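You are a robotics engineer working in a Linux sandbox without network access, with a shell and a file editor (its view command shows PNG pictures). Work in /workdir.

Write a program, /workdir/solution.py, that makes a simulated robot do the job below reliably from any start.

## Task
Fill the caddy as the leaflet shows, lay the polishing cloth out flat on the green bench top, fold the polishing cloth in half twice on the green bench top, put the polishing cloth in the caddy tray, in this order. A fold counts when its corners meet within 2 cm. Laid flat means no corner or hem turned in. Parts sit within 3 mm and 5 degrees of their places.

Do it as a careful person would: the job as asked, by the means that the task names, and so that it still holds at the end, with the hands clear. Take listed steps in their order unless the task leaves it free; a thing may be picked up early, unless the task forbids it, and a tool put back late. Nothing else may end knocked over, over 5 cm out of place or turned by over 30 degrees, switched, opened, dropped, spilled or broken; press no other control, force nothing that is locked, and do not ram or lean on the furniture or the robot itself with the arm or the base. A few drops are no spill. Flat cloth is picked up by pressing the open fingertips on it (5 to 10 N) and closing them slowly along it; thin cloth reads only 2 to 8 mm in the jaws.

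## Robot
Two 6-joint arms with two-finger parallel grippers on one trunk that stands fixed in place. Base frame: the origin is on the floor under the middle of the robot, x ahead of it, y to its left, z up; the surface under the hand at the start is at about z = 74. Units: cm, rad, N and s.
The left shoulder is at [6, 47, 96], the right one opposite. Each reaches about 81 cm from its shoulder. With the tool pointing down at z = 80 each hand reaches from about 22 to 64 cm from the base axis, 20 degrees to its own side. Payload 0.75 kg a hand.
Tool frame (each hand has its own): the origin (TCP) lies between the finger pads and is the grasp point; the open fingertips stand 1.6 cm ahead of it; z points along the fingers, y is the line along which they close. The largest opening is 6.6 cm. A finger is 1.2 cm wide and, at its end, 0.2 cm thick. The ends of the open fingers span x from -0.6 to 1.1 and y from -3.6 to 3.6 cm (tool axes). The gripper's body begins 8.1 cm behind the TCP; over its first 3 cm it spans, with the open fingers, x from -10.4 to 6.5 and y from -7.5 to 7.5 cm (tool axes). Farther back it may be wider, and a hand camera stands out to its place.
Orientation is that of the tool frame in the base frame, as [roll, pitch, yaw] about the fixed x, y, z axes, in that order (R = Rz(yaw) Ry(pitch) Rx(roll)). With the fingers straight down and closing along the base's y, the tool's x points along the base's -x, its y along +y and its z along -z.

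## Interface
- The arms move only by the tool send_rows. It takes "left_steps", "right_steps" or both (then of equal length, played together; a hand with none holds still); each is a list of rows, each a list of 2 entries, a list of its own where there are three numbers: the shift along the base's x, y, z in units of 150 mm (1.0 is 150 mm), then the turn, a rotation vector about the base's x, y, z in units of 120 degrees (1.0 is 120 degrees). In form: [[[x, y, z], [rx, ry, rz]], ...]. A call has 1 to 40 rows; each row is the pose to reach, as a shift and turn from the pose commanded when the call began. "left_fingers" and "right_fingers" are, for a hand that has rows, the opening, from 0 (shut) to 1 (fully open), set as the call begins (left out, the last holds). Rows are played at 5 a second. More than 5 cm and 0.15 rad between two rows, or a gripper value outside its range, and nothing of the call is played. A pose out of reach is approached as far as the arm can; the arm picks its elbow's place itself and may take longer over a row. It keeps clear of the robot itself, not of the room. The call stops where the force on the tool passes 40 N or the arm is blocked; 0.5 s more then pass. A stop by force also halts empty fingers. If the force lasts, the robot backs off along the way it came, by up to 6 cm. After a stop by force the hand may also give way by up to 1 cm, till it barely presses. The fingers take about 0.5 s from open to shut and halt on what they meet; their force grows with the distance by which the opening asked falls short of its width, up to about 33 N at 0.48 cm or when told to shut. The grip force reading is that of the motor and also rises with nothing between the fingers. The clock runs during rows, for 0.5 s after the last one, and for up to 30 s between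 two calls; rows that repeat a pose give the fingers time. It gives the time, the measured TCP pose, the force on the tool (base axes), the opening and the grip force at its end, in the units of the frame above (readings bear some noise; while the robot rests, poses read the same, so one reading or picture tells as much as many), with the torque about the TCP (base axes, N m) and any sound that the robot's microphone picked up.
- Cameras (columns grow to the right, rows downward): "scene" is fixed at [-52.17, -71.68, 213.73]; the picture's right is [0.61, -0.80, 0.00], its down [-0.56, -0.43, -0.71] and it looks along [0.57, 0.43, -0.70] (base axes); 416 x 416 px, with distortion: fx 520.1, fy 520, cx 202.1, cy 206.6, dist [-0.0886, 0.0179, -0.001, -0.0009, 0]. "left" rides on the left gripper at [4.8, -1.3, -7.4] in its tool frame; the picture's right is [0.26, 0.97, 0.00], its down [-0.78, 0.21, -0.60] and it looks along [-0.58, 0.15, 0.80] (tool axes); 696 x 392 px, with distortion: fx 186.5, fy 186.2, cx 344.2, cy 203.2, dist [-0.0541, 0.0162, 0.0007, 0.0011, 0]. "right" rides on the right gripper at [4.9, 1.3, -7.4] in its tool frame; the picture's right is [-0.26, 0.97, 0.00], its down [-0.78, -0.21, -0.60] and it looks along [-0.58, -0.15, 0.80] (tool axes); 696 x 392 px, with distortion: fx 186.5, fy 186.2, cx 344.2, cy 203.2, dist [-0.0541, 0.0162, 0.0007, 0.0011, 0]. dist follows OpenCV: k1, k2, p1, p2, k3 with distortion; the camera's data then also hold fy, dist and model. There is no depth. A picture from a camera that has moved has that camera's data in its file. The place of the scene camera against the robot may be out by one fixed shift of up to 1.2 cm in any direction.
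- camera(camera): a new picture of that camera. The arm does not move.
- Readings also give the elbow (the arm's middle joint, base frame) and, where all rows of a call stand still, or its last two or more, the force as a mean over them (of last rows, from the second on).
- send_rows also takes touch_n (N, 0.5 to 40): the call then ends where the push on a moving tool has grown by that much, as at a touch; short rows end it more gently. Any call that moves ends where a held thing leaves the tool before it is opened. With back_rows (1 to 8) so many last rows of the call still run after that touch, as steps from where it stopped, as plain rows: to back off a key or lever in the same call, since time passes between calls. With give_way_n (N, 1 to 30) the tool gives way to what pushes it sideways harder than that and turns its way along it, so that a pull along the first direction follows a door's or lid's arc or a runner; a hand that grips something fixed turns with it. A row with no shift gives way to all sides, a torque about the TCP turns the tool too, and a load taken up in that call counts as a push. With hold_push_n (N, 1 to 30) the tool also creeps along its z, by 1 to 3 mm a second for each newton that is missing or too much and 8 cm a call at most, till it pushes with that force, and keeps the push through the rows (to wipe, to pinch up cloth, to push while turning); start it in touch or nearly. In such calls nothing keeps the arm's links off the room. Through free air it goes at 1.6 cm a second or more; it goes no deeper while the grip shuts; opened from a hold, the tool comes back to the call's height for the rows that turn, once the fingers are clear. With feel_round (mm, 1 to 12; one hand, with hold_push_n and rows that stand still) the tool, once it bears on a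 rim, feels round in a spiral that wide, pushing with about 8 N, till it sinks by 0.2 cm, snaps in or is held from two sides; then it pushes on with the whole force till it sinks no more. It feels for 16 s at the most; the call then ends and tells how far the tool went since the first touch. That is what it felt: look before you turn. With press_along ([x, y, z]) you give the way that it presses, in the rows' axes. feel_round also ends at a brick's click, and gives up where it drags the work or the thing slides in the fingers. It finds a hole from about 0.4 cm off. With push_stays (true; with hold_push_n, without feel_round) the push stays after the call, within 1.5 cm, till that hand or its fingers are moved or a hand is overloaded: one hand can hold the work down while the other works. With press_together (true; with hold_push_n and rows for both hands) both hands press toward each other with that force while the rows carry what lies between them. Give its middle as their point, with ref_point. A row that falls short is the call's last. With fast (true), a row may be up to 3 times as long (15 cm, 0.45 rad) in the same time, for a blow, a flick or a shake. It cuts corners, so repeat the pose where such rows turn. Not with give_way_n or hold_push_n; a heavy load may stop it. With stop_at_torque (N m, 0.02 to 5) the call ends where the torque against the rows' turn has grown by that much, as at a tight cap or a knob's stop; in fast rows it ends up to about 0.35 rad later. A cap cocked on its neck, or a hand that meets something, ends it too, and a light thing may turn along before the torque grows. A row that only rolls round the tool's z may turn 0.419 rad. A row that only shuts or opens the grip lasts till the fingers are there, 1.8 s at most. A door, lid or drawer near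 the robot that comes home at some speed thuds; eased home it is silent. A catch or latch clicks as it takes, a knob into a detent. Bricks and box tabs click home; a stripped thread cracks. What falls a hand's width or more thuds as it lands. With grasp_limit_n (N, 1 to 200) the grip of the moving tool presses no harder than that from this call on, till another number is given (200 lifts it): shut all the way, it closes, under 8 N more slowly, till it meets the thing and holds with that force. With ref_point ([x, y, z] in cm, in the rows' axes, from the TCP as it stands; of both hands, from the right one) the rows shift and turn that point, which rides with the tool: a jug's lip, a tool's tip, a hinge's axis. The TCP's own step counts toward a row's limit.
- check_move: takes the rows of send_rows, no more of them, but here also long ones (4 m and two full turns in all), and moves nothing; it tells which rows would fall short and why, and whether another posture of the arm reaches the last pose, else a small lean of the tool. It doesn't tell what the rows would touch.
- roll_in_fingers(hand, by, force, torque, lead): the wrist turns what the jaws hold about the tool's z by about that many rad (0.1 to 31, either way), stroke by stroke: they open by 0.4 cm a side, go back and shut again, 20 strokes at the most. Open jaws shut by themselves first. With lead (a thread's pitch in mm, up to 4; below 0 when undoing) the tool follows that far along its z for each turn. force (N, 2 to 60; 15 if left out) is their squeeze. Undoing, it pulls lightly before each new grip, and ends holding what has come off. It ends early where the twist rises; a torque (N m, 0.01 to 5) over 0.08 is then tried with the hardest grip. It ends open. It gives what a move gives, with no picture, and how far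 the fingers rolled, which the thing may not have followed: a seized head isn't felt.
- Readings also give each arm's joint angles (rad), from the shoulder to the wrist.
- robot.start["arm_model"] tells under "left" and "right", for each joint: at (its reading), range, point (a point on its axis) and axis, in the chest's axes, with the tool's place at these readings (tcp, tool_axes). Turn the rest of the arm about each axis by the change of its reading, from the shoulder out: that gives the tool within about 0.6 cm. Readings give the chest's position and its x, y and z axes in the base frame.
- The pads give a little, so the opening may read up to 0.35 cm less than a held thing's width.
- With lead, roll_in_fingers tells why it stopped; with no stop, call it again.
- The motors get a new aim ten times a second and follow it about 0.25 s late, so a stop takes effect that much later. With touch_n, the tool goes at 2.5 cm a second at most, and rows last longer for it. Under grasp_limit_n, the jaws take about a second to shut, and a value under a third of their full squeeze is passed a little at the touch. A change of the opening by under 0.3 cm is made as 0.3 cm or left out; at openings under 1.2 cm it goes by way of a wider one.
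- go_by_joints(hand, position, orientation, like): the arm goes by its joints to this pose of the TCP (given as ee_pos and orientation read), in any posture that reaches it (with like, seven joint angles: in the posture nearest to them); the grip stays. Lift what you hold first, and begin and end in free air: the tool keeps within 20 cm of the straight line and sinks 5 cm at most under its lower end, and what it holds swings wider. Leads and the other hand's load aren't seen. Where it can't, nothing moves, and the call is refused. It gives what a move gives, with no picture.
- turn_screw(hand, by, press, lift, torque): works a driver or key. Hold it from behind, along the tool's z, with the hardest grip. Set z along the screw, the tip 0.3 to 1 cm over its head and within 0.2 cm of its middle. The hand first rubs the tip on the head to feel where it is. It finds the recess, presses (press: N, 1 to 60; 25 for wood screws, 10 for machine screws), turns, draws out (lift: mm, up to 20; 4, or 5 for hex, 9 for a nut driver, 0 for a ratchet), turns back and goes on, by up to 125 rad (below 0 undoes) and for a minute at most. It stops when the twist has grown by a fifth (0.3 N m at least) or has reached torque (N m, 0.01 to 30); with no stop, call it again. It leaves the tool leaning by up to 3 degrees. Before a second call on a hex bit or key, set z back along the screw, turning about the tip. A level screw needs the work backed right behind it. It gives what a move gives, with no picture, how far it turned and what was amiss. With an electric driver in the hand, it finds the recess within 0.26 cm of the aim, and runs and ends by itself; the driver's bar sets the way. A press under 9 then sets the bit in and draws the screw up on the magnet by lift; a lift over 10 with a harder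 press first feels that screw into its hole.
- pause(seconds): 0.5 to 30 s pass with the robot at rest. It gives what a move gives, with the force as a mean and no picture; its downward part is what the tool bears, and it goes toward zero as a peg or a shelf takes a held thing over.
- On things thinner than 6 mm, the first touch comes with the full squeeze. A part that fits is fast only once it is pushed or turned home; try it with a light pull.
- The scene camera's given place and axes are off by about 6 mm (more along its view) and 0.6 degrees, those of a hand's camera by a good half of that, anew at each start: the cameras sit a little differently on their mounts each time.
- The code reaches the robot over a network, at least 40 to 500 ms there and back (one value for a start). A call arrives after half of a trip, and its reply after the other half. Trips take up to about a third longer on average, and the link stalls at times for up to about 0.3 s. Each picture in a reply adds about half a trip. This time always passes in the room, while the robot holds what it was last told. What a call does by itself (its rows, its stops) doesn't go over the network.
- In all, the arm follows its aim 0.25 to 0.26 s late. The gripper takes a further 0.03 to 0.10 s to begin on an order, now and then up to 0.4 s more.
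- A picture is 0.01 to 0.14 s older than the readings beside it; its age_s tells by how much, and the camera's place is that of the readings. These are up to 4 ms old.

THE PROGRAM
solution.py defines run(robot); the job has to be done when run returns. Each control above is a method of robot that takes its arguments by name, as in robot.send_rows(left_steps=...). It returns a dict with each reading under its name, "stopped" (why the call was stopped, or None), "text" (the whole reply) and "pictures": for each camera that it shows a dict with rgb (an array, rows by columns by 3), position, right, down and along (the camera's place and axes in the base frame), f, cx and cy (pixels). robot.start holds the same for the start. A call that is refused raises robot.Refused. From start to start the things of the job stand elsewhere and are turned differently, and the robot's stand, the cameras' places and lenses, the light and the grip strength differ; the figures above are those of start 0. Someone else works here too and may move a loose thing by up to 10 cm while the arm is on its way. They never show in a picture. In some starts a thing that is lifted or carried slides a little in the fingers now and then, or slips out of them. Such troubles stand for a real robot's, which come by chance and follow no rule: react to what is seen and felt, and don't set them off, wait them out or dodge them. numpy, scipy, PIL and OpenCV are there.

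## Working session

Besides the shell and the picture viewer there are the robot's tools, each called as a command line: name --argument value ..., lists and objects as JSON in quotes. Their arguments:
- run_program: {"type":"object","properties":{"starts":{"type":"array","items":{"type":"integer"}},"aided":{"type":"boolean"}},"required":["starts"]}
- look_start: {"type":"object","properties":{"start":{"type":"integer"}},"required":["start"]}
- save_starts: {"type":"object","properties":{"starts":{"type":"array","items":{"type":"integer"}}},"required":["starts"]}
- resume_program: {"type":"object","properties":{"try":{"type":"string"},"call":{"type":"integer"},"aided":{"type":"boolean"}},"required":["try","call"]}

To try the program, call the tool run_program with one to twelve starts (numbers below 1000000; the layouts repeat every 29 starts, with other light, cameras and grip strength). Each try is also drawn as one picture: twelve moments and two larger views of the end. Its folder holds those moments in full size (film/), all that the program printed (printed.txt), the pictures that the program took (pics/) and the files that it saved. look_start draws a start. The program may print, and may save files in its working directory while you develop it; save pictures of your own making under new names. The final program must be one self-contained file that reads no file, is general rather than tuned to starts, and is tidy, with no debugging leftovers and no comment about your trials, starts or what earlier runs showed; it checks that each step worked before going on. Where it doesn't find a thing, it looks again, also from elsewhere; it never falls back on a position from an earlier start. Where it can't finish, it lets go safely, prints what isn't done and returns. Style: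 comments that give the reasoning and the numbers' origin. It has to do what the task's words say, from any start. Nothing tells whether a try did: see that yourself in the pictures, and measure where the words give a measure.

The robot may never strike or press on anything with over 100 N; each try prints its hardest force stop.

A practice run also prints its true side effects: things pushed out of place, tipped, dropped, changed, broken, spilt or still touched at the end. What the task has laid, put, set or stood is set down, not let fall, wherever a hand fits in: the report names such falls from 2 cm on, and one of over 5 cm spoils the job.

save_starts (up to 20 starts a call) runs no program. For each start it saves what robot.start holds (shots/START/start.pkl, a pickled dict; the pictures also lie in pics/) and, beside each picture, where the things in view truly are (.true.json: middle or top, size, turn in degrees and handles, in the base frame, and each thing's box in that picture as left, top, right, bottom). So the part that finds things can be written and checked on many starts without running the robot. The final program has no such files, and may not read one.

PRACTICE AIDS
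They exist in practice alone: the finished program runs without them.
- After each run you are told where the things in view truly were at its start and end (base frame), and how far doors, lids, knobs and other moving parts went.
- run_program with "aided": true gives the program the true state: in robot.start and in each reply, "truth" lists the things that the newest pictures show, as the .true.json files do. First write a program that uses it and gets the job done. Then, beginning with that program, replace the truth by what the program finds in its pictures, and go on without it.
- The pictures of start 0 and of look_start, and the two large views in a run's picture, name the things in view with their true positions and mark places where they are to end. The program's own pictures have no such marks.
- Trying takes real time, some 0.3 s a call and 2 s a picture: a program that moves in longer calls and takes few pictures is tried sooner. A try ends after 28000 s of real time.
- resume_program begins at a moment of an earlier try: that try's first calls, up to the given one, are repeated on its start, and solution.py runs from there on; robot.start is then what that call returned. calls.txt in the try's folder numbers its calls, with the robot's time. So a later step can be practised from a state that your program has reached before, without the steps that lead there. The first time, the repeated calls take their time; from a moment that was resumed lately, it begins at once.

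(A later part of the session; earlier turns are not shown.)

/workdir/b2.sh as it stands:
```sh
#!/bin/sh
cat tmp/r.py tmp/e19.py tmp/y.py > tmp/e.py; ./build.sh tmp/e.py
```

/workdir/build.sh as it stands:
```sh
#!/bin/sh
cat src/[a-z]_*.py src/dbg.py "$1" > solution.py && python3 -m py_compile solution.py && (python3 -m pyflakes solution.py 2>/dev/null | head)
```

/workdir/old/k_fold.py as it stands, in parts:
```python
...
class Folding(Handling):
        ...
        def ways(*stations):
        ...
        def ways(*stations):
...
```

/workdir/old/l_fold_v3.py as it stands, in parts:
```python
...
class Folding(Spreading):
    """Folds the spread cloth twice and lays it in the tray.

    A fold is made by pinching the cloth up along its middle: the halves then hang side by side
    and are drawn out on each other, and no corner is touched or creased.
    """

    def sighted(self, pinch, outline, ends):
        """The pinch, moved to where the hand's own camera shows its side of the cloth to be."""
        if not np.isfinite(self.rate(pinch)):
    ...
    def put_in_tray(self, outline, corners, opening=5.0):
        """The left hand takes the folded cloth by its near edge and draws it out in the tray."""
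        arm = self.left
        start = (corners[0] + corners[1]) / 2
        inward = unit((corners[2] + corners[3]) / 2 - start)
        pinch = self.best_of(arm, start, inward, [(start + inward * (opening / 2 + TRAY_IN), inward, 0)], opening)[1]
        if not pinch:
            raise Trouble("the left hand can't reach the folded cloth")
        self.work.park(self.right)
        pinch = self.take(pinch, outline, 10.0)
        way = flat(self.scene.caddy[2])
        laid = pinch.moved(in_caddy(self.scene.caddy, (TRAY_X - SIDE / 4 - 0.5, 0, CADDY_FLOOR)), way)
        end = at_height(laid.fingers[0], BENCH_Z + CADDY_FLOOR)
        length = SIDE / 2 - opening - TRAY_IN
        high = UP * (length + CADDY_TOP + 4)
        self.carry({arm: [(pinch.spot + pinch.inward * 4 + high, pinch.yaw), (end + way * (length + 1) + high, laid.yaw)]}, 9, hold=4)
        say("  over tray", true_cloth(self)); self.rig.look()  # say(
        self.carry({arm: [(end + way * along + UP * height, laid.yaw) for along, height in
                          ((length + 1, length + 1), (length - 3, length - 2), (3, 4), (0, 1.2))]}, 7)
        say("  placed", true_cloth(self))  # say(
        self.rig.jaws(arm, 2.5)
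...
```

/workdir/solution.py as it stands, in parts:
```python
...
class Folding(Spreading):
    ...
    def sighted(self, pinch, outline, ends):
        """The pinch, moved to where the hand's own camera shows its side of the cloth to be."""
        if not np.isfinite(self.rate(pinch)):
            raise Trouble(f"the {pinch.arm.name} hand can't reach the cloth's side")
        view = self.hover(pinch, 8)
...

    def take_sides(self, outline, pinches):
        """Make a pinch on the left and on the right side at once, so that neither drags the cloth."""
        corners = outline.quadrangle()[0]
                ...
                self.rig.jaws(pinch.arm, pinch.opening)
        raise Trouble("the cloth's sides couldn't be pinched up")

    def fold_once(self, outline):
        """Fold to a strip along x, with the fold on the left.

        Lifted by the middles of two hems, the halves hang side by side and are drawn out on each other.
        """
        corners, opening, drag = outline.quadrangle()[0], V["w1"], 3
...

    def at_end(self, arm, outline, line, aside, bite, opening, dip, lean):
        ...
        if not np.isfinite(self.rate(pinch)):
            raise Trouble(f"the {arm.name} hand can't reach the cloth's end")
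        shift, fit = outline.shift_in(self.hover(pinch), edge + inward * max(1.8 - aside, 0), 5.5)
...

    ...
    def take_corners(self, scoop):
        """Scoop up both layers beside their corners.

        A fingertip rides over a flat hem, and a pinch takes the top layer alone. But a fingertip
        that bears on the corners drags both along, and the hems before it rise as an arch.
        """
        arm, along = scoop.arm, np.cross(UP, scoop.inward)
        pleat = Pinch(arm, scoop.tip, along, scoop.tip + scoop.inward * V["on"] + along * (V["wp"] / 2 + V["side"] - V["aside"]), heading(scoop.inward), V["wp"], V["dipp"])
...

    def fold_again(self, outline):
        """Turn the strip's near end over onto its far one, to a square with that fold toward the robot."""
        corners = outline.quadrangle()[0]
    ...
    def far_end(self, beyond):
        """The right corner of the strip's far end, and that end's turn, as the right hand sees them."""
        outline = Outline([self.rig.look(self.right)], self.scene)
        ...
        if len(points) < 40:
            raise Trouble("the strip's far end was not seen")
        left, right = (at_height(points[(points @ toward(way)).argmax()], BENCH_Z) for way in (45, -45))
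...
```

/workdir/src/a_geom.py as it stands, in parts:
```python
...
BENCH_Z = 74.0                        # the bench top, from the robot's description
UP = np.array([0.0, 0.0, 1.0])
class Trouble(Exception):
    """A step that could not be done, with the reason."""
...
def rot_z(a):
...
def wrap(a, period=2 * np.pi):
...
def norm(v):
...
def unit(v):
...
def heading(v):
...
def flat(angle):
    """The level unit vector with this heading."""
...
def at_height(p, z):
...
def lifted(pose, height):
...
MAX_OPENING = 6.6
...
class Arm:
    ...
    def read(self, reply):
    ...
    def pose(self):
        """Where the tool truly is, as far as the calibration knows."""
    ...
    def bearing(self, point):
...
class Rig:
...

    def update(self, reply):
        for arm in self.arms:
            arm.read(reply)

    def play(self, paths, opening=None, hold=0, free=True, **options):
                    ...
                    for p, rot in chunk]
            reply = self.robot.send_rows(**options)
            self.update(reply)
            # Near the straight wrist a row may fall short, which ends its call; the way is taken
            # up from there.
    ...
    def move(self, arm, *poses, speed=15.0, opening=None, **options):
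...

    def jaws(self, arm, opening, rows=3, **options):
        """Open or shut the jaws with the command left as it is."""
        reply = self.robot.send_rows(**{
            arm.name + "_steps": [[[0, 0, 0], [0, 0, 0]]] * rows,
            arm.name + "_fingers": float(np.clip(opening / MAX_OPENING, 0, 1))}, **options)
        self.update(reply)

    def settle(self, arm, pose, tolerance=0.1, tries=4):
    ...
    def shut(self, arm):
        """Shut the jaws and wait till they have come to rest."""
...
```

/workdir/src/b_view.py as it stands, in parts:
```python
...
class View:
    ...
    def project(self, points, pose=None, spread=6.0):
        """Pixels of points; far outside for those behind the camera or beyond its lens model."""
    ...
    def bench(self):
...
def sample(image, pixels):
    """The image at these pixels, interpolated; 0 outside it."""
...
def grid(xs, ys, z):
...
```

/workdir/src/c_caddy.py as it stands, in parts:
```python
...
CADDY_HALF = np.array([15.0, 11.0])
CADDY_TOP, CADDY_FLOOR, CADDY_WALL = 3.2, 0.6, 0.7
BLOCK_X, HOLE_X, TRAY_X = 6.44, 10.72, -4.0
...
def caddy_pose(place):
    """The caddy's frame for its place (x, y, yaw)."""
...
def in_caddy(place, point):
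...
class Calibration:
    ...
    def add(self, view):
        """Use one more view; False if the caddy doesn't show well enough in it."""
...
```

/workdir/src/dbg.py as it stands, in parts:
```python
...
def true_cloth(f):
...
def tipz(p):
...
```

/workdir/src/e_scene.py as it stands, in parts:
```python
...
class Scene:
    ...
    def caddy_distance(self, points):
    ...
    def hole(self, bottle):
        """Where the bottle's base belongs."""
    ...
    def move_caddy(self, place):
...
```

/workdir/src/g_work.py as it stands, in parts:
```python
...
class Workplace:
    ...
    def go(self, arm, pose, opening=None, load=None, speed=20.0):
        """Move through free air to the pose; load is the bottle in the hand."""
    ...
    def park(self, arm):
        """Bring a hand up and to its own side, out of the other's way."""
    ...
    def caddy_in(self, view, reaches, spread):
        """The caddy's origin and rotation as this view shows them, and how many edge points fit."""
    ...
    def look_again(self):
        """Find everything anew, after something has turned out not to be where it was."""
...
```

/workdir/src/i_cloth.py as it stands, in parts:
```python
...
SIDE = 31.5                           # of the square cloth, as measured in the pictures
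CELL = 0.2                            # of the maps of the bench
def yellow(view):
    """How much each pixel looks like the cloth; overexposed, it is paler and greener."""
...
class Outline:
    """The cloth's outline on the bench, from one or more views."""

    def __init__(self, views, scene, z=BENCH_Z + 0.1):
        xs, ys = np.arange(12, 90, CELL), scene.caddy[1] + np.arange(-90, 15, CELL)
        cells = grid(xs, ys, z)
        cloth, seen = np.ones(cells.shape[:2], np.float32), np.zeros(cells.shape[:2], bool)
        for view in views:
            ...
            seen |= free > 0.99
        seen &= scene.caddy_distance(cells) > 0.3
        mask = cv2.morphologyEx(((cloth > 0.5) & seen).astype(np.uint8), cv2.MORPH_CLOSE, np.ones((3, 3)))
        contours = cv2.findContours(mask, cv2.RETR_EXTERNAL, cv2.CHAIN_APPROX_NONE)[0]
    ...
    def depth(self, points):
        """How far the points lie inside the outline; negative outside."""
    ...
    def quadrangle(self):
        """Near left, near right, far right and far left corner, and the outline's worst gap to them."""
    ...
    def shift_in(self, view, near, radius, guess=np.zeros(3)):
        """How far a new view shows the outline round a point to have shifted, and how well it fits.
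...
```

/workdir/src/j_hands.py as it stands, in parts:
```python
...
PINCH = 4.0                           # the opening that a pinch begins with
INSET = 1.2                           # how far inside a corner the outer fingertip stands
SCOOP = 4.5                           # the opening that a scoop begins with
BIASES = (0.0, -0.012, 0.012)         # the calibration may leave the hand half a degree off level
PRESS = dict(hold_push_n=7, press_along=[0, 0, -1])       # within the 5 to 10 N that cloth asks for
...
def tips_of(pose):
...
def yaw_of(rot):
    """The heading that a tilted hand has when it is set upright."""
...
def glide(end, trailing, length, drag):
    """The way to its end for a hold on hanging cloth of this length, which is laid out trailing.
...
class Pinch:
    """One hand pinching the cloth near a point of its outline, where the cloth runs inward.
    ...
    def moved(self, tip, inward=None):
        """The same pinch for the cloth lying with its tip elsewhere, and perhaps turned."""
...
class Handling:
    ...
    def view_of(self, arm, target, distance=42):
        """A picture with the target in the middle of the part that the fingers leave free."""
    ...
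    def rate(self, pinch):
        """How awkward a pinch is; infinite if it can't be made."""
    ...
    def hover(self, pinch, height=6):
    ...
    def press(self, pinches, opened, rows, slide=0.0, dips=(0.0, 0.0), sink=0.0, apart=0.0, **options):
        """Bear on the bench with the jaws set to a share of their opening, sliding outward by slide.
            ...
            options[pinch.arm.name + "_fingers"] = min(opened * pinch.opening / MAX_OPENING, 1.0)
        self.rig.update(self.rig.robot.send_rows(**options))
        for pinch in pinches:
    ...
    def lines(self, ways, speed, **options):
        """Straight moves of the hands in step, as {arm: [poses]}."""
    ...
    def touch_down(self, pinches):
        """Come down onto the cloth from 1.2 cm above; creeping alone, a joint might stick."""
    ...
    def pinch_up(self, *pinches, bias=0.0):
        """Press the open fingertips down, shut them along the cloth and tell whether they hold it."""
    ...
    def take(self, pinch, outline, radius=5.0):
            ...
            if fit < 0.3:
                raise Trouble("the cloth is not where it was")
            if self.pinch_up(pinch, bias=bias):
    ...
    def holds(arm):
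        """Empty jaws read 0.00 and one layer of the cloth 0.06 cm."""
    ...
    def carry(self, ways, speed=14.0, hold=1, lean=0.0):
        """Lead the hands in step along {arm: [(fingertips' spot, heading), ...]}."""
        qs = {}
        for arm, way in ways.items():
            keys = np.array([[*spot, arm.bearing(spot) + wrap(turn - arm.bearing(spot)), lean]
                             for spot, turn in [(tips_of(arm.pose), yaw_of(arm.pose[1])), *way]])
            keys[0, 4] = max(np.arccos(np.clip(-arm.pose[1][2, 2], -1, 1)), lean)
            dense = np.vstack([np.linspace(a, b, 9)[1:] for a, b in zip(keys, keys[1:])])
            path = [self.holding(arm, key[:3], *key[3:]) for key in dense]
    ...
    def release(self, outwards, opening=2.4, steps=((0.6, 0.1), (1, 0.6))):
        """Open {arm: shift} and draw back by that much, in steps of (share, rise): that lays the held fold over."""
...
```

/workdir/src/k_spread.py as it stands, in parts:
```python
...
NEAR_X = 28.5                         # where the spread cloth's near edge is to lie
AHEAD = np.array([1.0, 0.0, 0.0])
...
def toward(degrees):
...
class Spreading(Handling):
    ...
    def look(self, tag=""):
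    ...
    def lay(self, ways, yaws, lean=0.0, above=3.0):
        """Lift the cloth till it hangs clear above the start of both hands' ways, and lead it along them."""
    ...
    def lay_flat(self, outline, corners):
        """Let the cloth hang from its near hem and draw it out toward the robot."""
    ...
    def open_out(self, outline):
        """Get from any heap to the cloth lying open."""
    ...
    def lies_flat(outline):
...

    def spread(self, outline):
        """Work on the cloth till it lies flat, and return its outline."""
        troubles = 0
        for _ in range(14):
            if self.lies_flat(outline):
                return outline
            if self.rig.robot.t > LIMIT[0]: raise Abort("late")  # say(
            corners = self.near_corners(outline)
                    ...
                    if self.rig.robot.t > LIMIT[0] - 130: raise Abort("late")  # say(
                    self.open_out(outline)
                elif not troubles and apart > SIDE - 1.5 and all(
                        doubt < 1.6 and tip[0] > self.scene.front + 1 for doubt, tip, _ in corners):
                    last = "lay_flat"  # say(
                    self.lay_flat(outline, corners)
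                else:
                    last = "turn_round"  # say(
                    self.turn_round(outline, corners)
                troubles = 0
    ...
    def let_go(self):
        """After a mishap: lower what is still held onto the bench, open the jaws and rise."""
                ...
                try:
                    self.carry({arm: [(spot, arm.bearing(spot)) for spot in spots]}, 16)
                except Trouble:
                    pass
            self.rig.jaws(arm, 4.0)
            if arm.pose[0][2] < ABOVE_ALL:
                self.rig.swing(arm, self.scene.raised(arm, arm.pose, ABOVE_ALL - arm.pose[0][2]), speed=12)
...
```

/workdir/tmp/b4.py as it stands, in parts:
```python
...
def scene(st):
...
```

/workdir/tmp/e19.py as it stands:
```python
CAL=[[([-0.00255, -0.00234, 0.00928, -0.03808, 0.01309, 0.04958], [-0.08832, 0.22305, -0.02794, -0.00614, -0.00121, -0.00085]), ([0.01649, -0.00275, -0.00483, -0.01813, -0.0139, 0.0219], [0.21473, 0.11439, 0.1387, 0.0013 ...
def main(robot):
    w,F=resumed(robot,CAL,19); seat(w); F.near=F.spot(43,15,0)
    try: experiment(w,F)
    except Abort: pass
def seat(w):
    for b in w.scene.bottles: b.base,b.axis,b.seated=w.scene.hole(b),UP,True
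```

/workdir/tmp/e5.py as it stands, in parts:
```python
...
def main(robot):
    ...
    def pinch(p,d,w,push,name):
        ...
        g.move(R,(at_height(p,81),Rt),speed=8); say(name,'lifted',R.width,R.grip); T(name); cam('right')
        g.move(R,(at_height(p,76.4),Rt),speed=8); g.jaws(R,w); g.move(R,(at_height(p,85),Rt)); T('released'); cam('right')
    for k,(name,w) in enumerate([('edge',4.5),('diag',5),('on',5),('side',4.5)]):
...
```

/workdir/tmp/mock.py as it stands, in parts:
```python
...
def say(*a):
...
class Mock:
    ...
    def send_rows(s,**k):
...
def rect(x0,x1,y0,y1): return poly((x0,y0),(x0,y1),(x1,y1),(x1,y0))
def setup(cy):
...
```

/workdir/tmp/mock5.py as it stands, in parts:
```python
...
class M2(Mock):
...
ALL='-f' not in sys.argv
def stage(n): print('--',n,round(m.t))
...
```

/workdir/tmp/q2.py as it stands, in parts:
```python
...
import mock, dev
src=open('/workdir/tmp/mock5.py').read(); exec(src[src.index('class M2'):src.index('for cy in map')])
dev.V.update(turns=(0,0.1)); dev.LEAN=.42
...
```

```bash
cd /workdir; cp src/l_fold.py old/l_fold_v10.py; cat > src/l_fold.py <<'E'


# ---------------------------------------------------------------- folding the cloth

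LEAN = 0.45                           # outward, it keeps the hands apart as they hold the strip's end
BESIDE = 3.2                          # how far from the strip's free corners the right hand holds it
LOW_RELEASE = ((0.3, 0.9), (1, 0.9))  # high enough to tip a held end over without dragging it


def has_shape(outline, length, width, slack):
    """Whether the outline is that of the cloth folded to this length and width.

    Layers that lie 2 cm apart make the outline 1 to 2 cm larger; a fold's bulge takes up some.
    """
    corners, gap = outline.quadrangle()
    excess = norm(corners - np.roll(corners, 1, 0)) - [length, width, length, width]
    return gap < 1.3 + slack and excess.min() > -1.3 - slack and np.all(excess < np.add([1.3, 0.9] * 2, slack))


def shows_cloth(view, points):
    """The share of the points in sight where the view shows the cloth."""
    pixels = view.project(points, spread=3.0)
    free = sample(view.free, pixels) > 0.99
    return (free & (sample(yellow(view).astype(np.float32), pixels) > 0.5)).sum() / max(free.sum(), 1)


class Folding(Spreading):
    """Folds the spread cloth twice and lays it in the tray."""

    def __init__(self, work):
        super().__init__(work)
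        self.tries = 0                # of the step at hand

    def run(self):
        """Take the steps in turn. Each needs the cloth in shape; where it isn't, it is spread anew."""
        steps = [(self.fold_once, None), (self.fold_again, (SIDE, SIDE / 2)), (self.put_in_tray, (SIDE / 2, SIDE / 2))]
        outline = self.look("heap")
        for start in range(4):
            outline = self.spread(outline, anew=start > 0)
            say("FLAT", self.rig.robot.n, self.rig.robot.t)
            stage, self.tries = 0, 0
            # What a fresh start hasn't made better is held to a looser measure.
            while self.tries < 3 and (has_shape(outline, *steps[stage][1], 0.2 * start) if stage else self.lies_flat(outline)):
                try:
                    last = steps[stage][0].__name__  # say(
                    steps[stage][0](outline)
                    stage, self.tries = stage + 1, 0
                except Trouble as trouble:
                    say("TROUBLE", last, trouble); last = "trouble"
                    self.tries += 1
                    self.let_go()
                    if stage == 2:
                        self.clear_tray()
                if stage == len(steps):
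                    return
                outline = self.look(last)
        raise Trouble("the cloth didn't keep its shape as it was folded")

    def sighted(self, pinch, outline, ends):
        """The pinch, moved to where the hand's own camera shows its side of the cloth to be."""
        if not np.isfinite(self.rate(pinch)):
            raise Trouble(f"the {pinch.arm.name} hand can't reach the cloth's side")
        view = self.hover(pinch, 8)
        shifts, fits = zip(*(outline.shift_in(view, end, 13.0) for end in ends))
        aside = outline.shift_in(view, pinch.tip, 6.0)[0] @ pinch.inward
        say("  sighted", pinch.arm.name, self.rig.robot.n, shifts[0][:2], shifts[1][:2], aside, fits, pinch.spot, np.degrees(pinch.tilt))
        if fits[1] < 0.5 or norm(shifts[1]) > 2:
            raise Trouble("the cloth is not where it was")
        line = unit(ends[1] - ends[0])
        return pinch.moved(pinch.tip + line * (np.mean(shifts, axis=0) @ line) + pinch.inward * aside)

    def take_sides(self, outline, pinches):
        """Make a pinch on the left and on the right side at once, so that neither drags the cloth."""
        corners = outline.quadrangle()[0]
        pinches = [self.sighted(pinches[i], outline, corners[[i, 3 - i]]) for i in (1, 0)][::-1]
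        empty = pinches
        for bias in BIASES:
            if self.pinch_up(*empty, bias=bias):
                return pinches
            empty = [pinch for pinch in pinches if not self.holds(pinch.arm)]
            for pinch in empty:
                self.rig.jaws(pinch.arm, pinch.opening)
        raise Trouble("the cloth's sides couldn't be pinched up")

    def fold_once(self, outline):
        """Fold to a strip along x, with the fold on the left.

        Lifted by the middles of two hems, the halves hang side by side and are drawn out on each other.
        """
        corners = outline.quadrangle()[0]
        middles = [far + unit(near - far) * SIDE / 2 for near, far in (corners[[0, 3]], corners[[1, 2]])]
        line = unit(middles[1] - middles[0])
        left, right = self.take_sides(outline, [
            Pinch(arm, middle, line * arm.side, middle + line * arm.side * 1.4, heading(line), WIDE)
            for arm, middle in zip(self.rig.arms, middles)])
        # Here both hands reach the strip's near end, and their bodies clear the robot's platform.
        ends = [np.array([NEAR_X + 3.0 + along, -2.5 - WIDE / 2, BENCH_Z])
                for along in (0, norm(right.spot - left.spot) + 0.3)]
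        way = toward(-90)
        self.lay([glide(end, way, (SIDE - WIDE) / 2, 3) + [end + 0.9 * UP] for end in ends], (0, 0))
        self.release({arm: -3 * way for arm in self.rig.arms})
        self.near = (ends[0] + ends[1]) / 2 + 6 * way

    def scoop_at(self, arm, outline, line, aside, before, dip, lean):
        """A scoop along the line on the strip's near end, so far aside from the hand's own corner.

        Its outer fingertip starts so far before that end.
        """
        inward = np.cross(line, UP) * arm.side
        corner = outline.quadrangle()[0][int(arm is self.right)]
        # The corner itself is rounded, so the end is measured a little way from it.
        abreast = outline.points[np.abs((outline.points - corner) @ inward - max(aside, 1.8)) < 0.8]
        edge = corner + inward * aside + line * ((abreast - corner) @ line).min()
        # Turned a little, the right hand keeps its camera off the left one's.
        yaw = heading(line) + arm.side * np.pi / 2 + 0.08 * (arm is self.right)
        scoop = Pinch(arm, edge, line, edge + line * (WIDE / 2 - before), yaw, WIDE, dip, lean)
        if not np.isfinite(self.rate(scoop)):
            raise Trouble(f"the {arm.name} hand can't reach the cloth's end")
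        shift, fit = outline.shift_in(self.hover(scoop), edge + inward * max(1.8 - aside, 0), 5.5)
        say("  end", arm.name, self.rig.robot.n, shift[:2], fit, scoop.spot, np.degrees(scoop.tilt))
        if fit < 0.5 or norm(shift) > 3.5:
            raise Trouble("the cloth is not where it was")
        return scoop.moved(edge + shift)

    def close_in(self, pinch, openings):
        """Narrow the jaws step by step; between steps the hand sinks, which keeps its outer fingertip down."""
        for opening in openings:
            self.press([pinch], opening / pinch.opening, 2, sink=0.12)
            say("  step", tipz(pinch), true_cloth(self))

    def take_corners(self, scoop):
        """Scoop up both layers beside their corners.

        A fingertip rides over a flat hem, and a pinch takes the top layer alone. But a fingertip that
        bears on the corners drags both layers along, so a ridge can be pressed into them, which
        then keeps their hems off the bench for the scoop.
        """
        arm, along = scoop.arm, np.cross(UP, scoop.inward)
        ridge = Pinch(arm, scoop.tip, along, scoop.tip + scoop.inward + 0.2 * along, heading(scoop.inward), PINCH, 0.1)
        self.work.go(arm, lifted(ridge.pose, 4), opening=ridge.opening)
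        self.touch_down([ridge])
        self.press([ridge], 1, 3)
        self.press([ridge], 1, 4, slide=-1.2 - 0.8 * self.tries)
        say("  dragged", tipz(ridge), true_cloth(self))
        self.close_in(ridge, (2.6, 1.4))
        # Shut while it bears on them, the fingertip would slip off the corners.
        self.lines({arm: [lifted(arm.pose, 0.3)]}, 5)
        self.rig.shut(arm)
        say("  creased", tipz(ridge), true_cloth(self))
        self.rig.jaws(arm, 3.0)
        self.lines({arm: [lifted(arm.pose, 4)]}, 7)
        self.work.go(arm, lifted(scoop.pose, 4), opening=scoop.opening)
        self.touch_down([scoop])
        self.press([scoop], 1, 3)
        say("  down", tipz(scoop), true_cloth(self)); self.rig.look(arm)
        self.press([scoop], 0, 4)
        say("  shut", tipz(scoop), self.rig.robot.t, true_cloth(self))
        # Drawn aside and back, the end lies straight again and the left hand has room.
        self.rig.move(arm, (arm.pose[0] + 2 * UP - 1.5 * along - scoop.inward, arm.pose[1]), speed=6, hold=1)
        say("  up", arm.width, true_cloth(self)); self.rig.look(arm)
        if not self.holds(arm):
            raise Trouble("the strip's corners couldn't be scooped up")

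    def fold_again(self, outline):
        """Turn the strip's near end over onto its far one, to a square with that fold toward the robot."""
        corners = outline.quadrangle()[0]
        line = unit(corners[2:].sum(0) - corners[:2].sum(0))
        across = np.cross(UP, line)
        self.take_corners(self.scoop_at(self.right, outline, line, BESIDE, 1.0, 0.2, 0.15))
        fold = self.scoop_at(self.left, outline, line, 0.8, 0.65, 0.17, LEAN)
        self.touch_down([fold])
        self.press([fold], 1, 5)
        self.close_in(fold, (3.5, 2.5, 1.5))
        self.press([fold], 0, 3)
        place = at_height(tips_of(self.right.pose), BENCH_Z)
        span = (fold.hold - place) @ across

        def lead(spots, turn, speed, hold=1):
            self.carry({arm: [(spot + flat(turn + np.pi / 2) * span * (arm is self.left), turn + arm.side * np.pi / 2)
                              for spot in np.array(spots)] for arm in self.rig.arms}, speed, hold, LEAN)

        try:
            lead([place + 2 * line + 6 * UP], heading(line), 7)
            bared = np.array([place + line * x + across * y for x in (0, 0.5, 1) for y in np.arange(1, 6, 0.5)])
            share = shows_cloth(self.rig.look(self.right), bared)
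            say("  lifted", self.rig.robot.n, self.left.width, self.right.width, "stayed", share, span, true_cloth(self))
            if share > 0.5:
                raise Trouble("the lower layer stayed on the bench")
        except Trouble:
            # Laid back, the strip can be taken up again.
            spots = {self.left: fold.hold, self.right: place}
            self.lines({arm: [(arm.pose[0] + spot + 0.8 * UP - tips_of(arm.pose), arm.pose[1])] for arm, spot in spots.items()}, 7)
            self.release({arm: -3.5 * line for arm in self.rig.arms}, WIDE, LOW_RELEASE)
            raise
        # The far end is out of the left hand's reach, so the strip is drawn nearer first.
        x, y = self.scene.front - 2.3, place[1]
        lead([(x + 3.5, y, BENCH_Z + 8), (x, y, BENCH_Z + 10.5)], 0, 9)
        say("  dragged", true_cloth(self))
        lead([(x + 4, y, BENCH_Z + 12), (x + 10, y, BENCH_Z + 11.5)], 0, 9, 3)
        corner, turn = self.far_end(x + 16)
        # The jaws hold 1.5 cm from the end, and the ridge takes up 0.3 cm of the way to the corners.
        end = corner + rot_z(turn) @ [-1.5, BESIDE - 0.3, 0]
        lead([end - short * flat(turn) + up * UP for short, up in ((7, 8), (2, 4), (0, 1))], turn, 7, 2)
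        say("  laid", end, tips_of(self.right.pose), true_cloth(self)); self.rig.look(self.left); self.rig.look(self.right)
        self.release({arm: 3.5 * flat(turn) for arm in self.rig.arms}, WIDE, LOW_RELEASE)
        say("  released", true_cloth(self))
        if V.get("pat"): self.pat(corner + rot_z(turn) @ [-0.9, 1.5, 0])  # say(
        self.near = corner + [-8, 8, 0]

    def pat(self, spot):  # say(
        p = Pinch(self.right, spot, AHEAD, spot, -np.pi / 2, 1.0); self.hover(p, 4); self.touch_down([p]); self.press([p], 1, 4)  # say(
        say("  patted", true_cloth(self)); self.lines({self.right: [lifted(p.pose, 6)]}, 8, hold=2); self.rig.look(self.right); say("  off", true_cloth(self))

    def far_end(self, beyond):
        """The right corner of the strip's far end, and that end's turn, as the right hand sees them."""
        outline = Outline([self.rig.look(self.right)], self.scene)
        points = outline.points[~outline.hidden & (outline.points[:, 0] > beyond)]
        if len(points) < 40:
            raise Trouble("the strip's far end was not seen")
        left, right = (at_height(points[(points @ toward(way)).argmax()], BENCH_Z) for way in (45, -45))
        say("  far", self.rig.robot.n, left, right, true_cloth(self))
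        return right, np.clip(heading(left - right) - np.pi / 2, -0.15, 0.15)

    def see_tray(self):
        """A view from above the tray, which also tells where the caddy stands now."""
        self.work.park(self.right)
        view = self.view_of(self.left, in_caddy(self.scene.caddy, (TRAY_X + 2, 0, 0)), 26)
        origin, rot, count = self.work.caddy_in(view, (8, 5, 3, 2.5), (1.0, 0.03))
        say("  caddy", self.rig.robot.n, count, origin[:2] - self.scene.caddy[:2], heading(rot[:, 0]) - self.scene.caddy[2])
        if count >= 35:
            self.scene.move_caddy(np.r_[origin[:2], heading(rot[:, 0])])
        return view, count

    def put_in_tray(self, outline):
        """Scoop up the square by the middle of its left side, and draw it over the caddy's wall."""
        if self.see_tray()[1] < 15:
            self.work.look_again()
        arm, caddy, corners = self.left, self.scene.caddy, outline.quadrangle()[0]
        line, middle = unit(corners[3] - corners[0]), (corners[0] + corners[3]) / 2
        inward = np.cross(line, UP)
        abreast = outline.points[np.abs((outline.points - middle) @ line) < 1.0]
        edge = middle + inward * ((abreast - middle) @ inward).min()
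        scoop = Pinch(arm, edge, inward, edge + 1.8 * inward, heading(line), 5.0, 0.25)
        say("  side", self.rate(scoop), scoop.spot, scoop.tilt)
        if not np.isfinite(self.rate(scoop)):
            raise Trouble("the left hand can't reach the folded cloth")
        shift, fit = outline.shift_in(self.hover(scoop), edge, 6)
        if fit < 0.5:
            raise Trouble("the cloth is not where it was")
        scoop = scoop.moved(edge + inward * (shift @ inward))
        self.touch_down([scoop])
        self.press([scoop], 1, 5)
        # Shoved against them first, the outer fingertip gets all the layers, not the upper ones alone.
        self.press([scoop], 1, 4, slide=-1.0)
        self.press([scoop], 0, 4)
        say("  shut", tipz(scoop), true_cloth(self))
        start = at_height(tips_of(arm.pose), BENCH_Z)
        self.carry({arm: [(start + 2.5 * UP, heading(line))]}, 6, lean=scoop.dip)
        say("  up", arm.width, true_cloth(self)); self.rig.look(arm)
        # Its right side stays on the bench, then on the wall: hanging free, it would fall open.
        wall = -CADDY_HALF[1]
        way = [start + [0, 1, 6]] + [in_caddy(caddy, (TRAY_X, y, z)) for y, z in (
            (wall + 1, 7), (wall + 7, 7), (3, 4.5), (6.3, 2.6), (6.8, 1.8))]
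        self.carry({arm: [(spot, caddy[2]) for spot in way]}, 7, lean=0.2)
        say("  drawn", tips_of(arm.pose), true_cloth(self)); self.rig.look(arm)
        self.release({arm: flat(caddy[2] + np.pi / 2)}, 1.8, ((0.5, 0.4), (1, 1.2)))
        say("  in tray", true_cloth(self))
        outline = self.by_tray()
        reach = np.abs((outline.points - in_caddy(self.scene.caddy, (TRAY_X, 0, 0))) @ rot_z(self.scene.caddy[2]))[:, :2].max()
        # Seen from above, the tray's rim is 10.3 cm from its middle.
        if outline.area < 100 or reach > 11.2 or not has_shape(outline, SIDE / 2, SIDE / 2, 0.8):
            raise Trouble("the cloth doesn't lie folded in the tray")
        self.work.park(arm)

    def by_tray(self):
        """The outline of what lies of the cloth in the tray and round it."""
        view = self.see_tray()[0]
        outline = Outline([view], self.scene, in_tray=True)
        outline.views = [view]; corners, gap = outline.quadrangle(); say("TRAY", self.rig.robot.n, self.rig.robot.t, round(outline.area / SIDE ** 2, 3), norm(corners - np.roll(corners, 1, 0)), round(float(gap), 2), corners[:, :2] - self.scene.caddy[:2], true_cloth(self))
        return outline

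    def clear_tray(self):
        """After a mishap: if the cloth lies in the tray or over its wall, lift it back onto the bench."""
        for bias in BIASES:
            outline = self.by_tray()
            if outline.area < 40 or (outline.points[:, 1] - self.scene.caddy[1]).max() < -CADDY_HALF[1] - 0.5:
                return
            cells = (outline.middle + grid(*[np.arange(-12, 12.1, 0.75)] * 2, 0.0)).reshape(-1, 3)
            room = np.minimum(outline.depth(cells), self.scene.caddy_distance(at_height(cells, BENCH_Z + 3.2)) - 2)
            spot = cells[room.argmax()]
            floor = CADDY_FLOOR * (spot[1] > self.scene.caddy[1] - CADDY_HALF[1])
            pinch = Pinch(self.left, spot, AHEAD, spot, np.pi / 2, 5.0)
            pinch.pose = lifted(pinch.pose, floor + 0.3)
            self.work.go(self.left, lifted(pinch.pose, 8), opening=pinch.opening)
            self.pinch_up(pinch, bias=bias)
            self.let_go()
        raise Trouble("the cloth couldn't be taken out of the tray again")
V = {}  # say(
E
python3 - <<'E'
import re
def sub(f,a,b,n=1):
    s=open(f).read(); assert s.count(a)>=1,(f,a); open(f,'w').write(s.replace(a,b) if n==0 else s.replace(a,b,n))
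sub('src/j_hands.py','SCOOP = 4.5                           # the opening that a scoop begins with\n','WIDE = 4.5                            # the opening for a scoop, and for a pinch that is to be a fold\n')
sub('src/j_hands.py','self.rig.update(self.rig.robot.send_rows(**options))','self.rig.send(**options)')
sub('src/a_geom.py','''    def update(self, reply):
        for arm in self.arms:
            arm.read(reply)
''','''    def send(self, **options):
        """Send rows, take in the readings and return the reply."""
        try:
            reply = self.robot.send_rows(**options)
        except self.robot.Refused as refusal:
            raise Trouble(f"the robot refused a move: {refusal}") from refusal
        for arm in self.arms:
            arm.read(reply)
        return reply
''')
sub('src/a_geom.py','''            reply = self.robot.send_rows(**options)
            self.update(reply)
            # Near''','''            reply = self.send(**options)
            # Near''')
sub('src/a_geom.py','''        reply = self.robot.send_rows(**{
            arm.name + "_steps": [[[0, 0, 0], [0, 0, 0]]] * rows,
            arm.name + "_fingers": float(np.clip(opening / MAX_OPENING, 0, 1))}, **options)
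        self.update(reply)
''','''        self.send(**{arm.name + "_steps": [[[0, 0, 0], [0, 0, 0]]] * rows,
                     arm.name + "_fingers": float(np.clip(opening / MAX_OPENING, 0, 1))})
''')
sub('src/a_geom.py','def jaws(self, arm, opening, rows=3, **options):','def jaws(self, arm, opening, rows=3):')
sub('src/i_cloth.py','''    def __init__(self, views, scene, z=BENCH_Z + 0.1):
        xs, ys = np.arange(12, 90, CELL), scene.caddy[1] + np.arange(-90, 15, CELL)
        cells = grid(xs, ys, z)
''','''    def __init__(self, views, scene, in_tray=False):
        xs, ys = np.arange(12, 90, CELL), scene.caddy[1] + np.arange(-90, 15, CELL)
        cells = grid(xs, ys, BENCH_Z + (CADDY_FLOOR + 0.5 if in_tray else 0.1))
''')
sub('src/i_cloth.py','''        seen &= scene.caddy_distance(cells) > 0.3
''','''        # The caddy's pale block and the oil in it look much like the cloth.
        before_block = (cells - at_height(scene.caddy, 0)) @ flat(scene.caddy[2]) < BLOCK_X - 0.3
        seen &= before_block if in_tray else scene.caddy_distance(cells) > 0.3
''')
sub('src/k_spread.py','''    def spread(self, outline):
        """Work on the cloth till it lies flat, and return its outline."""
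        troubles = 0
        for _ in range(14):
            if self.lies_flat(outline):
                return outline
''','''    def spread(self, outline, anew=False):
        """Work on the cloth till it lies flat, and return its outline; anew, it is taken up in any case."""
        troubles, laid = 0, False
        for attempt in range(14):
            if self.lies_flat(outline) and (attempt or not anew):
                return outline
''')
sub('src/k_spread.py','''                    self.open_out(outline)
                elif not troubles and apart''','''                    laid = False
                    self.open_out(outline)
                elif not troubles and not laid and apart''')
sub('src/k_spread.py','''                    self.lay_flat(outline, corners)
                else:
                    last = "turn_round"  # say(
''','''                    laid = True       # a hem that this leaves tucked under would stay so a second time
                    self.lay_flat(outline, corners)
                else:
                    last = "turn_round"  # say(
                    laid = False
''')
E
grep -n "def at_height" -A3 src/a_geom.py; grep -n "rig.update\|\.update(" src/*.py; sed -n '/class M2/,/for cy in map/p' tmp/mock5.py; cat tmp/mock.py
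```

```text
67:def at_height(p, z):
68-    return np.array([p[0], p[1], z], float)
69-
70-
src/dbg.py:11:            d={a:b for a,b in r.items() if a!='pictures'}; d.update(call=name,args=k,n=len(s.log)+1)
src/expbase.py:8:        d={a:b for a,b in r.items() if a!='pictures'}; d.update(kind=kind,n=s.n,cmd=dict(s.cmd),**k); s.log.append(d)
class M2(Mock):
    hang=None
    def send_rows(s,**k):
        before=dict(s.w); r=Mock.send_rows(s,**k)
        for n,a in s.arms.items():
            if k.get(n+'_fingers')==0 and s.hang and norm((a.pose[0]-HANG)[:2])<9: s.w[n]=.17
            if k.get(n+'_fingers')==0 and before[n] in(.06,.17): s.w[n]=before[n]
        return s.reply()
    def camera(s,camera):
        if camera=='scene' or not s.hang or abs(s.arms[camera].pose[1][2,2])>.1: return Mock.camera(s,camera)
        pic=dict(START0['pictures'][camera]); a=s.arms[camera]; a.width=s.w[camera]; v=View(pic,a); im=np.zeros((392,696,3),np.uint8); im[:]=(130,150,125)
        L=s.hang[0]; P=tips_of(s.arms["left" if camera=="right" else "right"].pose)+np.array([[0,0,0],[1,1,-L],[6,2,13-L],[-5,-4,13-L],[0,3,13-L],[1,-2,13-L]]); u=v.project(np.linspace(P[:,None],P[None],8).reshape(-1,3),spread=30); u=u[u[:,0]>-9e3]
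        cv2.fillConvexPoly(im,cv2.convexHull(u.astype(np.int32)),(135,100,10)); pic['rgb']=im
        return dict(pictures={camera:pic})
mock.Mock=M2; Mock=M2.__mro__[1]
QUIET[0]='-v' not in sys.argv
ALL='-f' not in sys.argv
def stage(n): print('--',n,round(m.t))
for cy in map(int,[a for a in sys.argv[1:] if a[0]!='-']):
import sys; sys.path.insert(0,'/workdir/tmp')
from dev import *
import warnings; warnings.simplefilter('ignore')
os.makedirs('/tmp/mock',exist_ok=True); os.chdir('/tmp/mock')
import dev
exec(open('/workdir/src/dbg.py').read(),dev.__dict__)
from dev import *
QUIET=[False]
def say(*a):
    if not QUIET[0]: print(*[dev._f(x) for x in a])
dev.say=say
class Mock:
    Refused=RuntimeError
    def __init__(s):
        s.start=START0; s.arms={n:Arm(n,START0) for n in('left','right')}; s.t=0; s.poly=None; s.minq4=9; s.on=None; s.w={'left':6.6,'right':6.6}; s.scene=None; s.gap=99
    def reply(s):
        r=dict(stopped=None,text='',time_s=s.t,truth=[dict(name='care caddy',centre=[44.3,s.scene.caddy[1],75],yaw=-90),dict(name='polishing',own_corners=s.poly[:4].tolist(),lies_open=1,top_z=74)] if s.poly is not None else [])
        for n,a in s.arms.items():
            p,R=a.pose; r.update({n+'_ee_pos':p,n+'_orientation':Rotation.from_matrix(R).as_euler('xyz'),n+'_joint angles':np.insert(a.q,2,0),n+'_gripper_width':s.w[n],n+'_grip_force':20,n+'_force':[0,0,9]})
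        return r
    def send_rows(s,**k):
        base={}; msgs={}
        for n,a in s.arms.items():
            if n+'_fingers' in k: s.w[n]=k[n+'_fingers']*6.6 or (.2 if a.pose[0][2]<79 or s.w[n]==.2 else 0)
            if n+'_steps' in k: base[n]=a.pose; rows=len(k[n+'_steps']); assert rows<=40
        def warn(key,v,*a):
            if key not in msgs or v<msgs[key][0]: msgs[key]=(round(v,1),*a)
        for i in range(rows):
            for n,(p,R) in base.items():
                a=s.arms[n]; d,r=k[n+'_steps'][i]
                q=a.inverse((p+np.array(d)*15,rot_of(np.array(r)*D(120))@R),a.q)
                if q is None: warn('unreachable '+n,0,p+np.array(d)*15); continue
                if np.abs(q-a.q).max()>.45: warn('jump '+n,-np.abs(q-a.q).max(),a.q,q,a.pose[0])
                if (q<a.limits[:,0]+.03).any() or (q>a.limits[:,1]-.03).any(): warn('limit '+n,0,q)
                a.q=q
                if abs(q[4])<.15: warn('straight '+n,abs(q[4])*10,a.pose[0],q)
                if s.scene:
                    b=hand_balls(s.w[n]); g=s.scene.clearance([a.pose],b[b[:,2]<-3])[0]
                    if g<1: warn('gap '+n,g,a.pose[0])
            b=hand_balls(3); A=[x.pose[0]+b[:,:3]@x.pose[1].T for x in s.arms.values()]; g=(norm(A[0][:,None]-A[1])-b[:,3]-b[:,3:]).min()
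            if g<2: warn('hands',g,a.pose[0])
        for key,v in msgs.items(): print('  MOCK',key,*v)
        s.t+=rows/5+.7; return s.reply()
    def camera(s,camera):
        pic=dict(START0['pictures'][camera])
        if camera!='scene':
            a=s.arms[camera]; a.width=s.w[camera]; v=View(pic,a); im=np.zeros((392,696,3),np.uint8); im[:]=(130,150,125)
            u=v.project(np.linspace(s.poly,np.roll(s.poly,-1,0),30).transpose(1,0,2).reshape(-1,3),spread=30); u=u[u[:,0]>-9e3]
            if len(u): cv2.fillPoly(im,[(u*16).astype(np.int32)],(235,180,40),cv2.LINE_AA,4)
            pic['rgb']=im
        return dict(pictures={camera:pic})
def poly(*p): return np.c_[np.array(p,float),np.full(len(p),74.1)]
def rect(x0,x1,y0,y1): return poly((x0,y0),(x0,y1),(x1,y1),(x1,y0))
def setup(cy):
    m=Mock(); w=Workplace(Spy(m))
    for a in w.rig.arms: a.friction*=0
    w.scene=m.scene=Scene(w.rig.arms,np.array([44.3,cy,0])); w.scene.front=24.8; w.scene.leaflet=np.array([67,cy,0.])
    for b in w.scene.bottles: b.base,b.axis=w.scene.hole(b),UP
    w.park(w.right); return m,w,Folding(w)
def hooked(m,F,name,after):
    f=getattr(F,name)
    def g(*a,**k):
        r=f(*a,**k); after(*a); return r
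    setattr(F,name,g)
if __name__=='__main__':
  for cy in map(int,sys.argv[1:]):
    print('=====',cy); m,w,F=setup(cy); e=F.edge
    def apex(ways):
        if list(ways)==[F.right] and m.w['left']==.2: m.poly=poly((34,e-25),(50,e-38),(57,e-30),(48,e-2))
    hooked(m,F,'release',apex)
    for P in (poly((47,cy-42),(40,cy-49),(38,cy-58),(50,cy-63),(56,cy-53),(53,cy-48)), poly((32,e-4),(37,e-19),(60,e-32),(64,e-29),(61,e-15),(46,e+.5)),poly((36,e-8),(41,e-23),(60,e-32),(65,e-29),(64,e-19),(50,e-3.5)),poly((28,e),(28,e-31),(59,e-31),(59,e-6),(52,e))):
        m.poly=P; t=time.time(); O=F.look('x'); t1=time.time(); F.spread_more(O,0); print('cpu',t1-t,time.time()-t1)
    F.release=lambda *a:Handling.release(F,*a)
    m.poly=rect(27,58.5,e,e-31.5); O=F.look('f'); F.fold_once(O,O.quadrangle()[0])
    m.poly=rect(29.3,45,e,e-31.5); O=F.look('1'); C=O.quadrangle()[0]; F.fold_again(O,C,6); F.flip(O,C)
    for P in (rect(27.5,43.3,e,e-16),rect(29.3,45,e-2,e-18)):
        m.poly=P; O=F.look('2'); F.put_in_tray(O,O.quadrangle()[0]); print(m.t)
```

```bash
cd /workdir; cat > tmp/mock8.py <<'E'
from mock import *
import mock, dev
src=open('/workdir/tmp/mock5.py').read(); exec(src[src.index('class M2'):src.index('for cy in map')])
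for cy in map(int,[a for a in sys.argv[1:] if a[0]!='-']):
    print('=====',cy); m,w,F=setup(cy); e=F.edge; dev.V['pat']=1
    w.caddy_in=lambda *a:(*caddy_pose(w.scene.caddy),50)
    if ALL: stage('fold1'); m.poly=rect(28.5,60,e,e-31.5); O=F.look('f'); F.fold_once(O)
    y=-2.5; fe=F.far_end
    for x,dy,sh in((30,0,1),(28.6,0.7,0),(30,-1,0))[:2+ALL]:
        def far_end(b):
            m.poly=rect(36,x+19.5,y+dy,y+dy-15.5); return fe(b)
        F.far_end=far_end; dev.shows_cloth=lambda *a:sh
        stage('fold2'); m.poly=rect(x,x+31.5,y+dy,y+dy-15.3); O=F.look('1'); print(has_shape(O,SIDE,SIDE/2,0))
        try: F.fold_again(O)
        except Trouble as t: print('TROUBLE',t); F.let_go()
    rel=F.release
    def release(*a): rel(*a); m.poly=rect(32.5,48,cy+8,cy-8)+[0,0,1]
    F.release=release
    for x,dy in((33,1),(36,-1.5)):
        stage('tray'); m.poly=rect(x,x+15.5,y+dy,y+dy-15.5); O=F.look('2')
        try: F.put_in_tray(O)
        except Trouble as t: print('TROUBLE',t); F.let_go()
    lg=F.let_go
    def let_go(): lg(); m.poly=rect(35,50,e-8,e-20)
    F.let_go=let_go
    for P in(m.poly,rect(33,48,cy-3,cy-19)):
        stage('clear'); m.poly=P; F.clear_tray()
    stage('end')
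E
cd tmp; python3 mock8.py 14 19 29 2>&1 | cut -c1-170 | head -70
```

```text
===== 14
-- fold1 4
-- fold2 51
  MOCK hands 1.5 [37.9   4.62 86.67]
True
  MOCK gap left 0.9 [31.31 -3.24 75.77]
  MOCK gap left 0.9 [31.31 -3.24 75.77]
  MOCK straight right 1.3 [ 30.89 -16.11  79.85] [ 0.89  0.3   2.26 -0.    0.13  2.42]
  MOCK straight right 0.2 [ 29.76 -16.14  76.24] [ 0.93  0.4   2.29  1.59 -0.02  0.9 ]
  MOCK jump right -2.6 [ 0.91  0.37  2.28 -0.38  0.05  2.86] [ 0.92  0.39  2.29  2.19 -0.03  0.3 ] [ 30.21 -16.14  77.4 ]
  MOCK straight right 0.2 [ 29.76 -16.14  76.24] [ 0.93  0.4   2.29  1.59 -0.02  0.9 ]
  MOCK straight right 0.0 [ 29.2  -15.74  76.57] [ 0.93  0.39  2.3   0.82 -0.   -0.12]
  MOCK gap right -2.1 [ 28.56 -15.93  76.8 ]
  MOCK straight right 0.0 [ 27.22 -15.54  77.17] [ 0.98  0.35  2.33 -0.25  0.   -1.4 ]
  MOCK gap right -2.8 [ 27.44 -15.67  77.13]
  MOCK gap left 0.8 [27.79 -2.79 77.25]
  MOCK straight right 0.0 [ 27.05 -15.42  77.21] [ 0.98  0.35  2.33 -0.07 -0.   -1.13]
  MOCK gap right -1.9 [ 26.48 -15.76  77.27]
  MOCK hands 1.3 [ 26.82 -15.28  77.3 ]
  MOCK straight right 1.3 [ 24.78 -14.65  81.3 ] [1.03 0.2  2.35 0.3  0.13 2.27]
TROUBLE the lower layer stayed on the bench
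-- fold2 164
True
  MOCK straight right 1.3 [ 29.5  -15.46  79.84] [ 0.93  0.29  2.27 -0.    0.13  2.46]
-- fold2 253
True
  MOCK gap left 0.9 [31.31 -4.24 75.77]
  MOCK gap left 0.9 [31.31 -4.24 75.77]
  MOCK straight right 1.2 [ 30.89 -17.35  79.85] [ 0.87  0.28  2.3  -0.    0.12  2.4 ]
-- tray 345
-- tray 394
-- clear 438
Traceback (most recent call last):
  File "/workdir/tmp/mock8.py", line 27, in <module>
    stage('clear'); m.poly=P; F.clear_tray()
                              ~~~~~~~~~~~~^^
  File "/workdir/src/l_fold.py", line 289, in clear_tray
    room = np.minimum(outline.depth(cells), self.scene.caddy_distance(at_height(cells, BENCH_Z + 3.2)) - 2)
                                                                      ~~~~~~~~~^^^^^^^^^^^^^^^^^^^^^^
  File "/workdir/src/a_geom.py", line 68, in at_height
    return np.array([p[0], p[1], z], float)
           ~~~~~~~~^^^^^^^^^^^^^^^^^^^^^^^^
ValueError: setting an array element with a sequence. The requested array has an inhomogeneous shape after 1 dimensions. The detected shape was (3,) + inhomogeneous part.
```

```bash
cd /workdir; cat > tmp/sub.py <<'E'
def sub(f,a,b,n=1):
    f='/workdir/src/'+f; s=open(f).read(); assert s.count(a)>=1,(f,a); open(f,'w').write(s.replace(a,b) if n==0 else s.replace(a,b,n))
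E
cd tmp; python3 - <<'E'
from sub import sub
sub('j_hands.py','''        for arm, way in ways.items():
            keys = np.array([[*spot, arm.bearing(spot) + wrap(turn - arm.bearing(spot)), lean]
                             for spot, turn in [(tips_of(arm.pose), yaw_of(arm.pose[1])), *way]])
            keys[0, 4] = max(np.arccos(np.clip(-arm.pose[1][2, 2], -1, 1)), lean)
''','''        for (arm, way), least in zip(ways.items(), np.broadcast_to(lean, len(ways))):
            keys = np.array([[*spot, arm.bearing(spot) + wrap(turn - arm.bearing(spot)), least]
                             for spot, turn in [(tips_of(arm.pose), yaw_of(arm.pose[1])), *way]])
            keys[0, 4] = max(np.arccos(np.clip(-arm.pose[1][2, 2], -1, 1)), least)
''')
sub('j_hands.py','''"""Lead the hands in step along {arm: [(fingertips' spot, heading), ...]}."""''','''"""Lead the hands in step along {arm: [(fingertips' spot, heading), ...]}; lean is one for all or one each."""''')
sub('l_fold.py','''        def lead(spots, turn, speed, hold=1):
            self.carry({arm: [(spot + flat(turn + np.pi / 2) * span * (arm is self.left), turn + arm.side * np.pi / 2)
                              for spot in np.array(spots)] for arm in self.rig.arms}, speed, hold, LEAN)
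''','''        def lead(spots, turn, speed, hold=1, lean=LEAN):
            self.carry({arm: [(spot + flat(turn + np.pi / 2) * span * (arm is self.left), turn + arm.side * np.pi / 2)
                              for spot in np.array(spots)] for arm in self.rig.arms}, speed, hold, lean)
''')
sub('l_fold.py','''            spots = {self.left: fold.hold, self.right: place}
            self.lines({arm: [(arm.pose[0] + spot + 0.8 * UP - tips_of(arm.pose), arm.pose[1])] for arm, spot in spots.items()}, 7)
            self.release({arm: -3.5 * line for arm in self.rig.arms}, WIDE, LOW_RELEASE)
''','''            with suppress(Trouble):
                lead([place + line + 0.8 * UP], heading(line), 7, lean=(LEAN + 0.1, 0.15))
            self.release({arm: -2 * line for arm in self.rig.arms}, 3.0, LOW_RELEASE)
''')
sub('l_fold.py','self.scene.caddy_distance(at_height(cells, BENCH_Z + 3.2)) - 2','self.scene.caddy_distance(cells + 4 * UP) - 2')
sub('a_geom.py','import re\n','import re\nfrom contextlib import suppress\n')
sub('k_spread.py','''                try:
                    self.carry({arm: [(spot, arm.bearing(spot)) for spot in spots]}, 16)
                except Trouble:
                    pass
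''','''                with suppress(Trouble):
                    self.carry({arm: [(spot, arm.bearing(spot)) for spot in spots]}, 16)
''')
E
python3 mock8.py 14 19 29 -f 2>&1 | cut -c1-170 | head -70
```

```text
===== 14
-- fold2 4
True
  MOCK gap left 0.9 [31.13 -3.25 75.77]
  MOCK gap left 0.9 [31.13 -3.25 75.77]
  MOCK straight right 1.3 [ 30.89 -16.21  79.85] [ 0.89  0.3   2.26 -0.    0.13  2.42]
  MOCK gap left 0.8 [30.86 -2.65 76.16]
  MOCK gap left 0.8 [30.86 -2.65 76.16]
TROUBLE the lower layer stayed on the bench
-- fold2 90
True
  MOCK straight right 1.3 [ 29.5  -15.66  79.84] [ 0.93  0.29  2.28 -0.    0.13  2.46]
-- tray 179
-- tray 228
-- clear 271
-- clear 305
-- end 338
===== 19
-- fold2 4
True
  MOCK gap left 0.9 [31.31 -3.09 75.77]
  MOCK gap left 0.9 [31.31 -3.09 75.77]
  MOCK straight right 1.3 [ 30.89 -16.36  79.85] [ 0.89  0.29  2.27 -0.    0.13  2.42]
  MOCK gap left 0.8 [30.83 -2.49 76.16]
  MOCK gap left 0.8 [30.83 -2.49 76.16]
TROUBLE the lower layer stayed on the bench
-- fold2 85
True
  MOCK straight right 1.3 [ 29.5  -15.66  79.84] [ 0.93  0.29  2.28 -0.    0.13  2.46]
-- tray 174
-- tray 223
-- clear 267
-- clear 300
-- end 332
===== 29
-- fold2 4
True
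  MOCK straight right 1.3 [ 30.89 -16.32  79.85] [ 0.89  0.29  2.27 -0.    0.13  2.41]
TROUBLE the lower layer stayed on the bench
-- fold2 88
True
  MOCK straight right 1.3 [ 29.5  -15.66  79.84] [ 0.93  0.29  2.28 -0.    0.13  2.46]
-- tray 177
-- tray 227
-- clear 272
-- clear 304
-- end 335
```

```bash
cd /workdir; cat > tmp/y.py <<'E'
def seat(w):
    for b in w.scene.bottles: b.base,b.axis,b.seated=w.scene.hole(b),UP,True
def experiment(w,F):
    V['pat']=1; F.near=F.spot(45,13,0); O=F.look('fold1'); say(has_shape(O,SIDE,SIDE/2,0))
    F.fold_again(O); O=F.look('fold2'); say(has_shape(O,SIDE/2,SIDE/2,0)); F.put_in_tray(O)
E
./b2.sh
```

```text
(no output)
```

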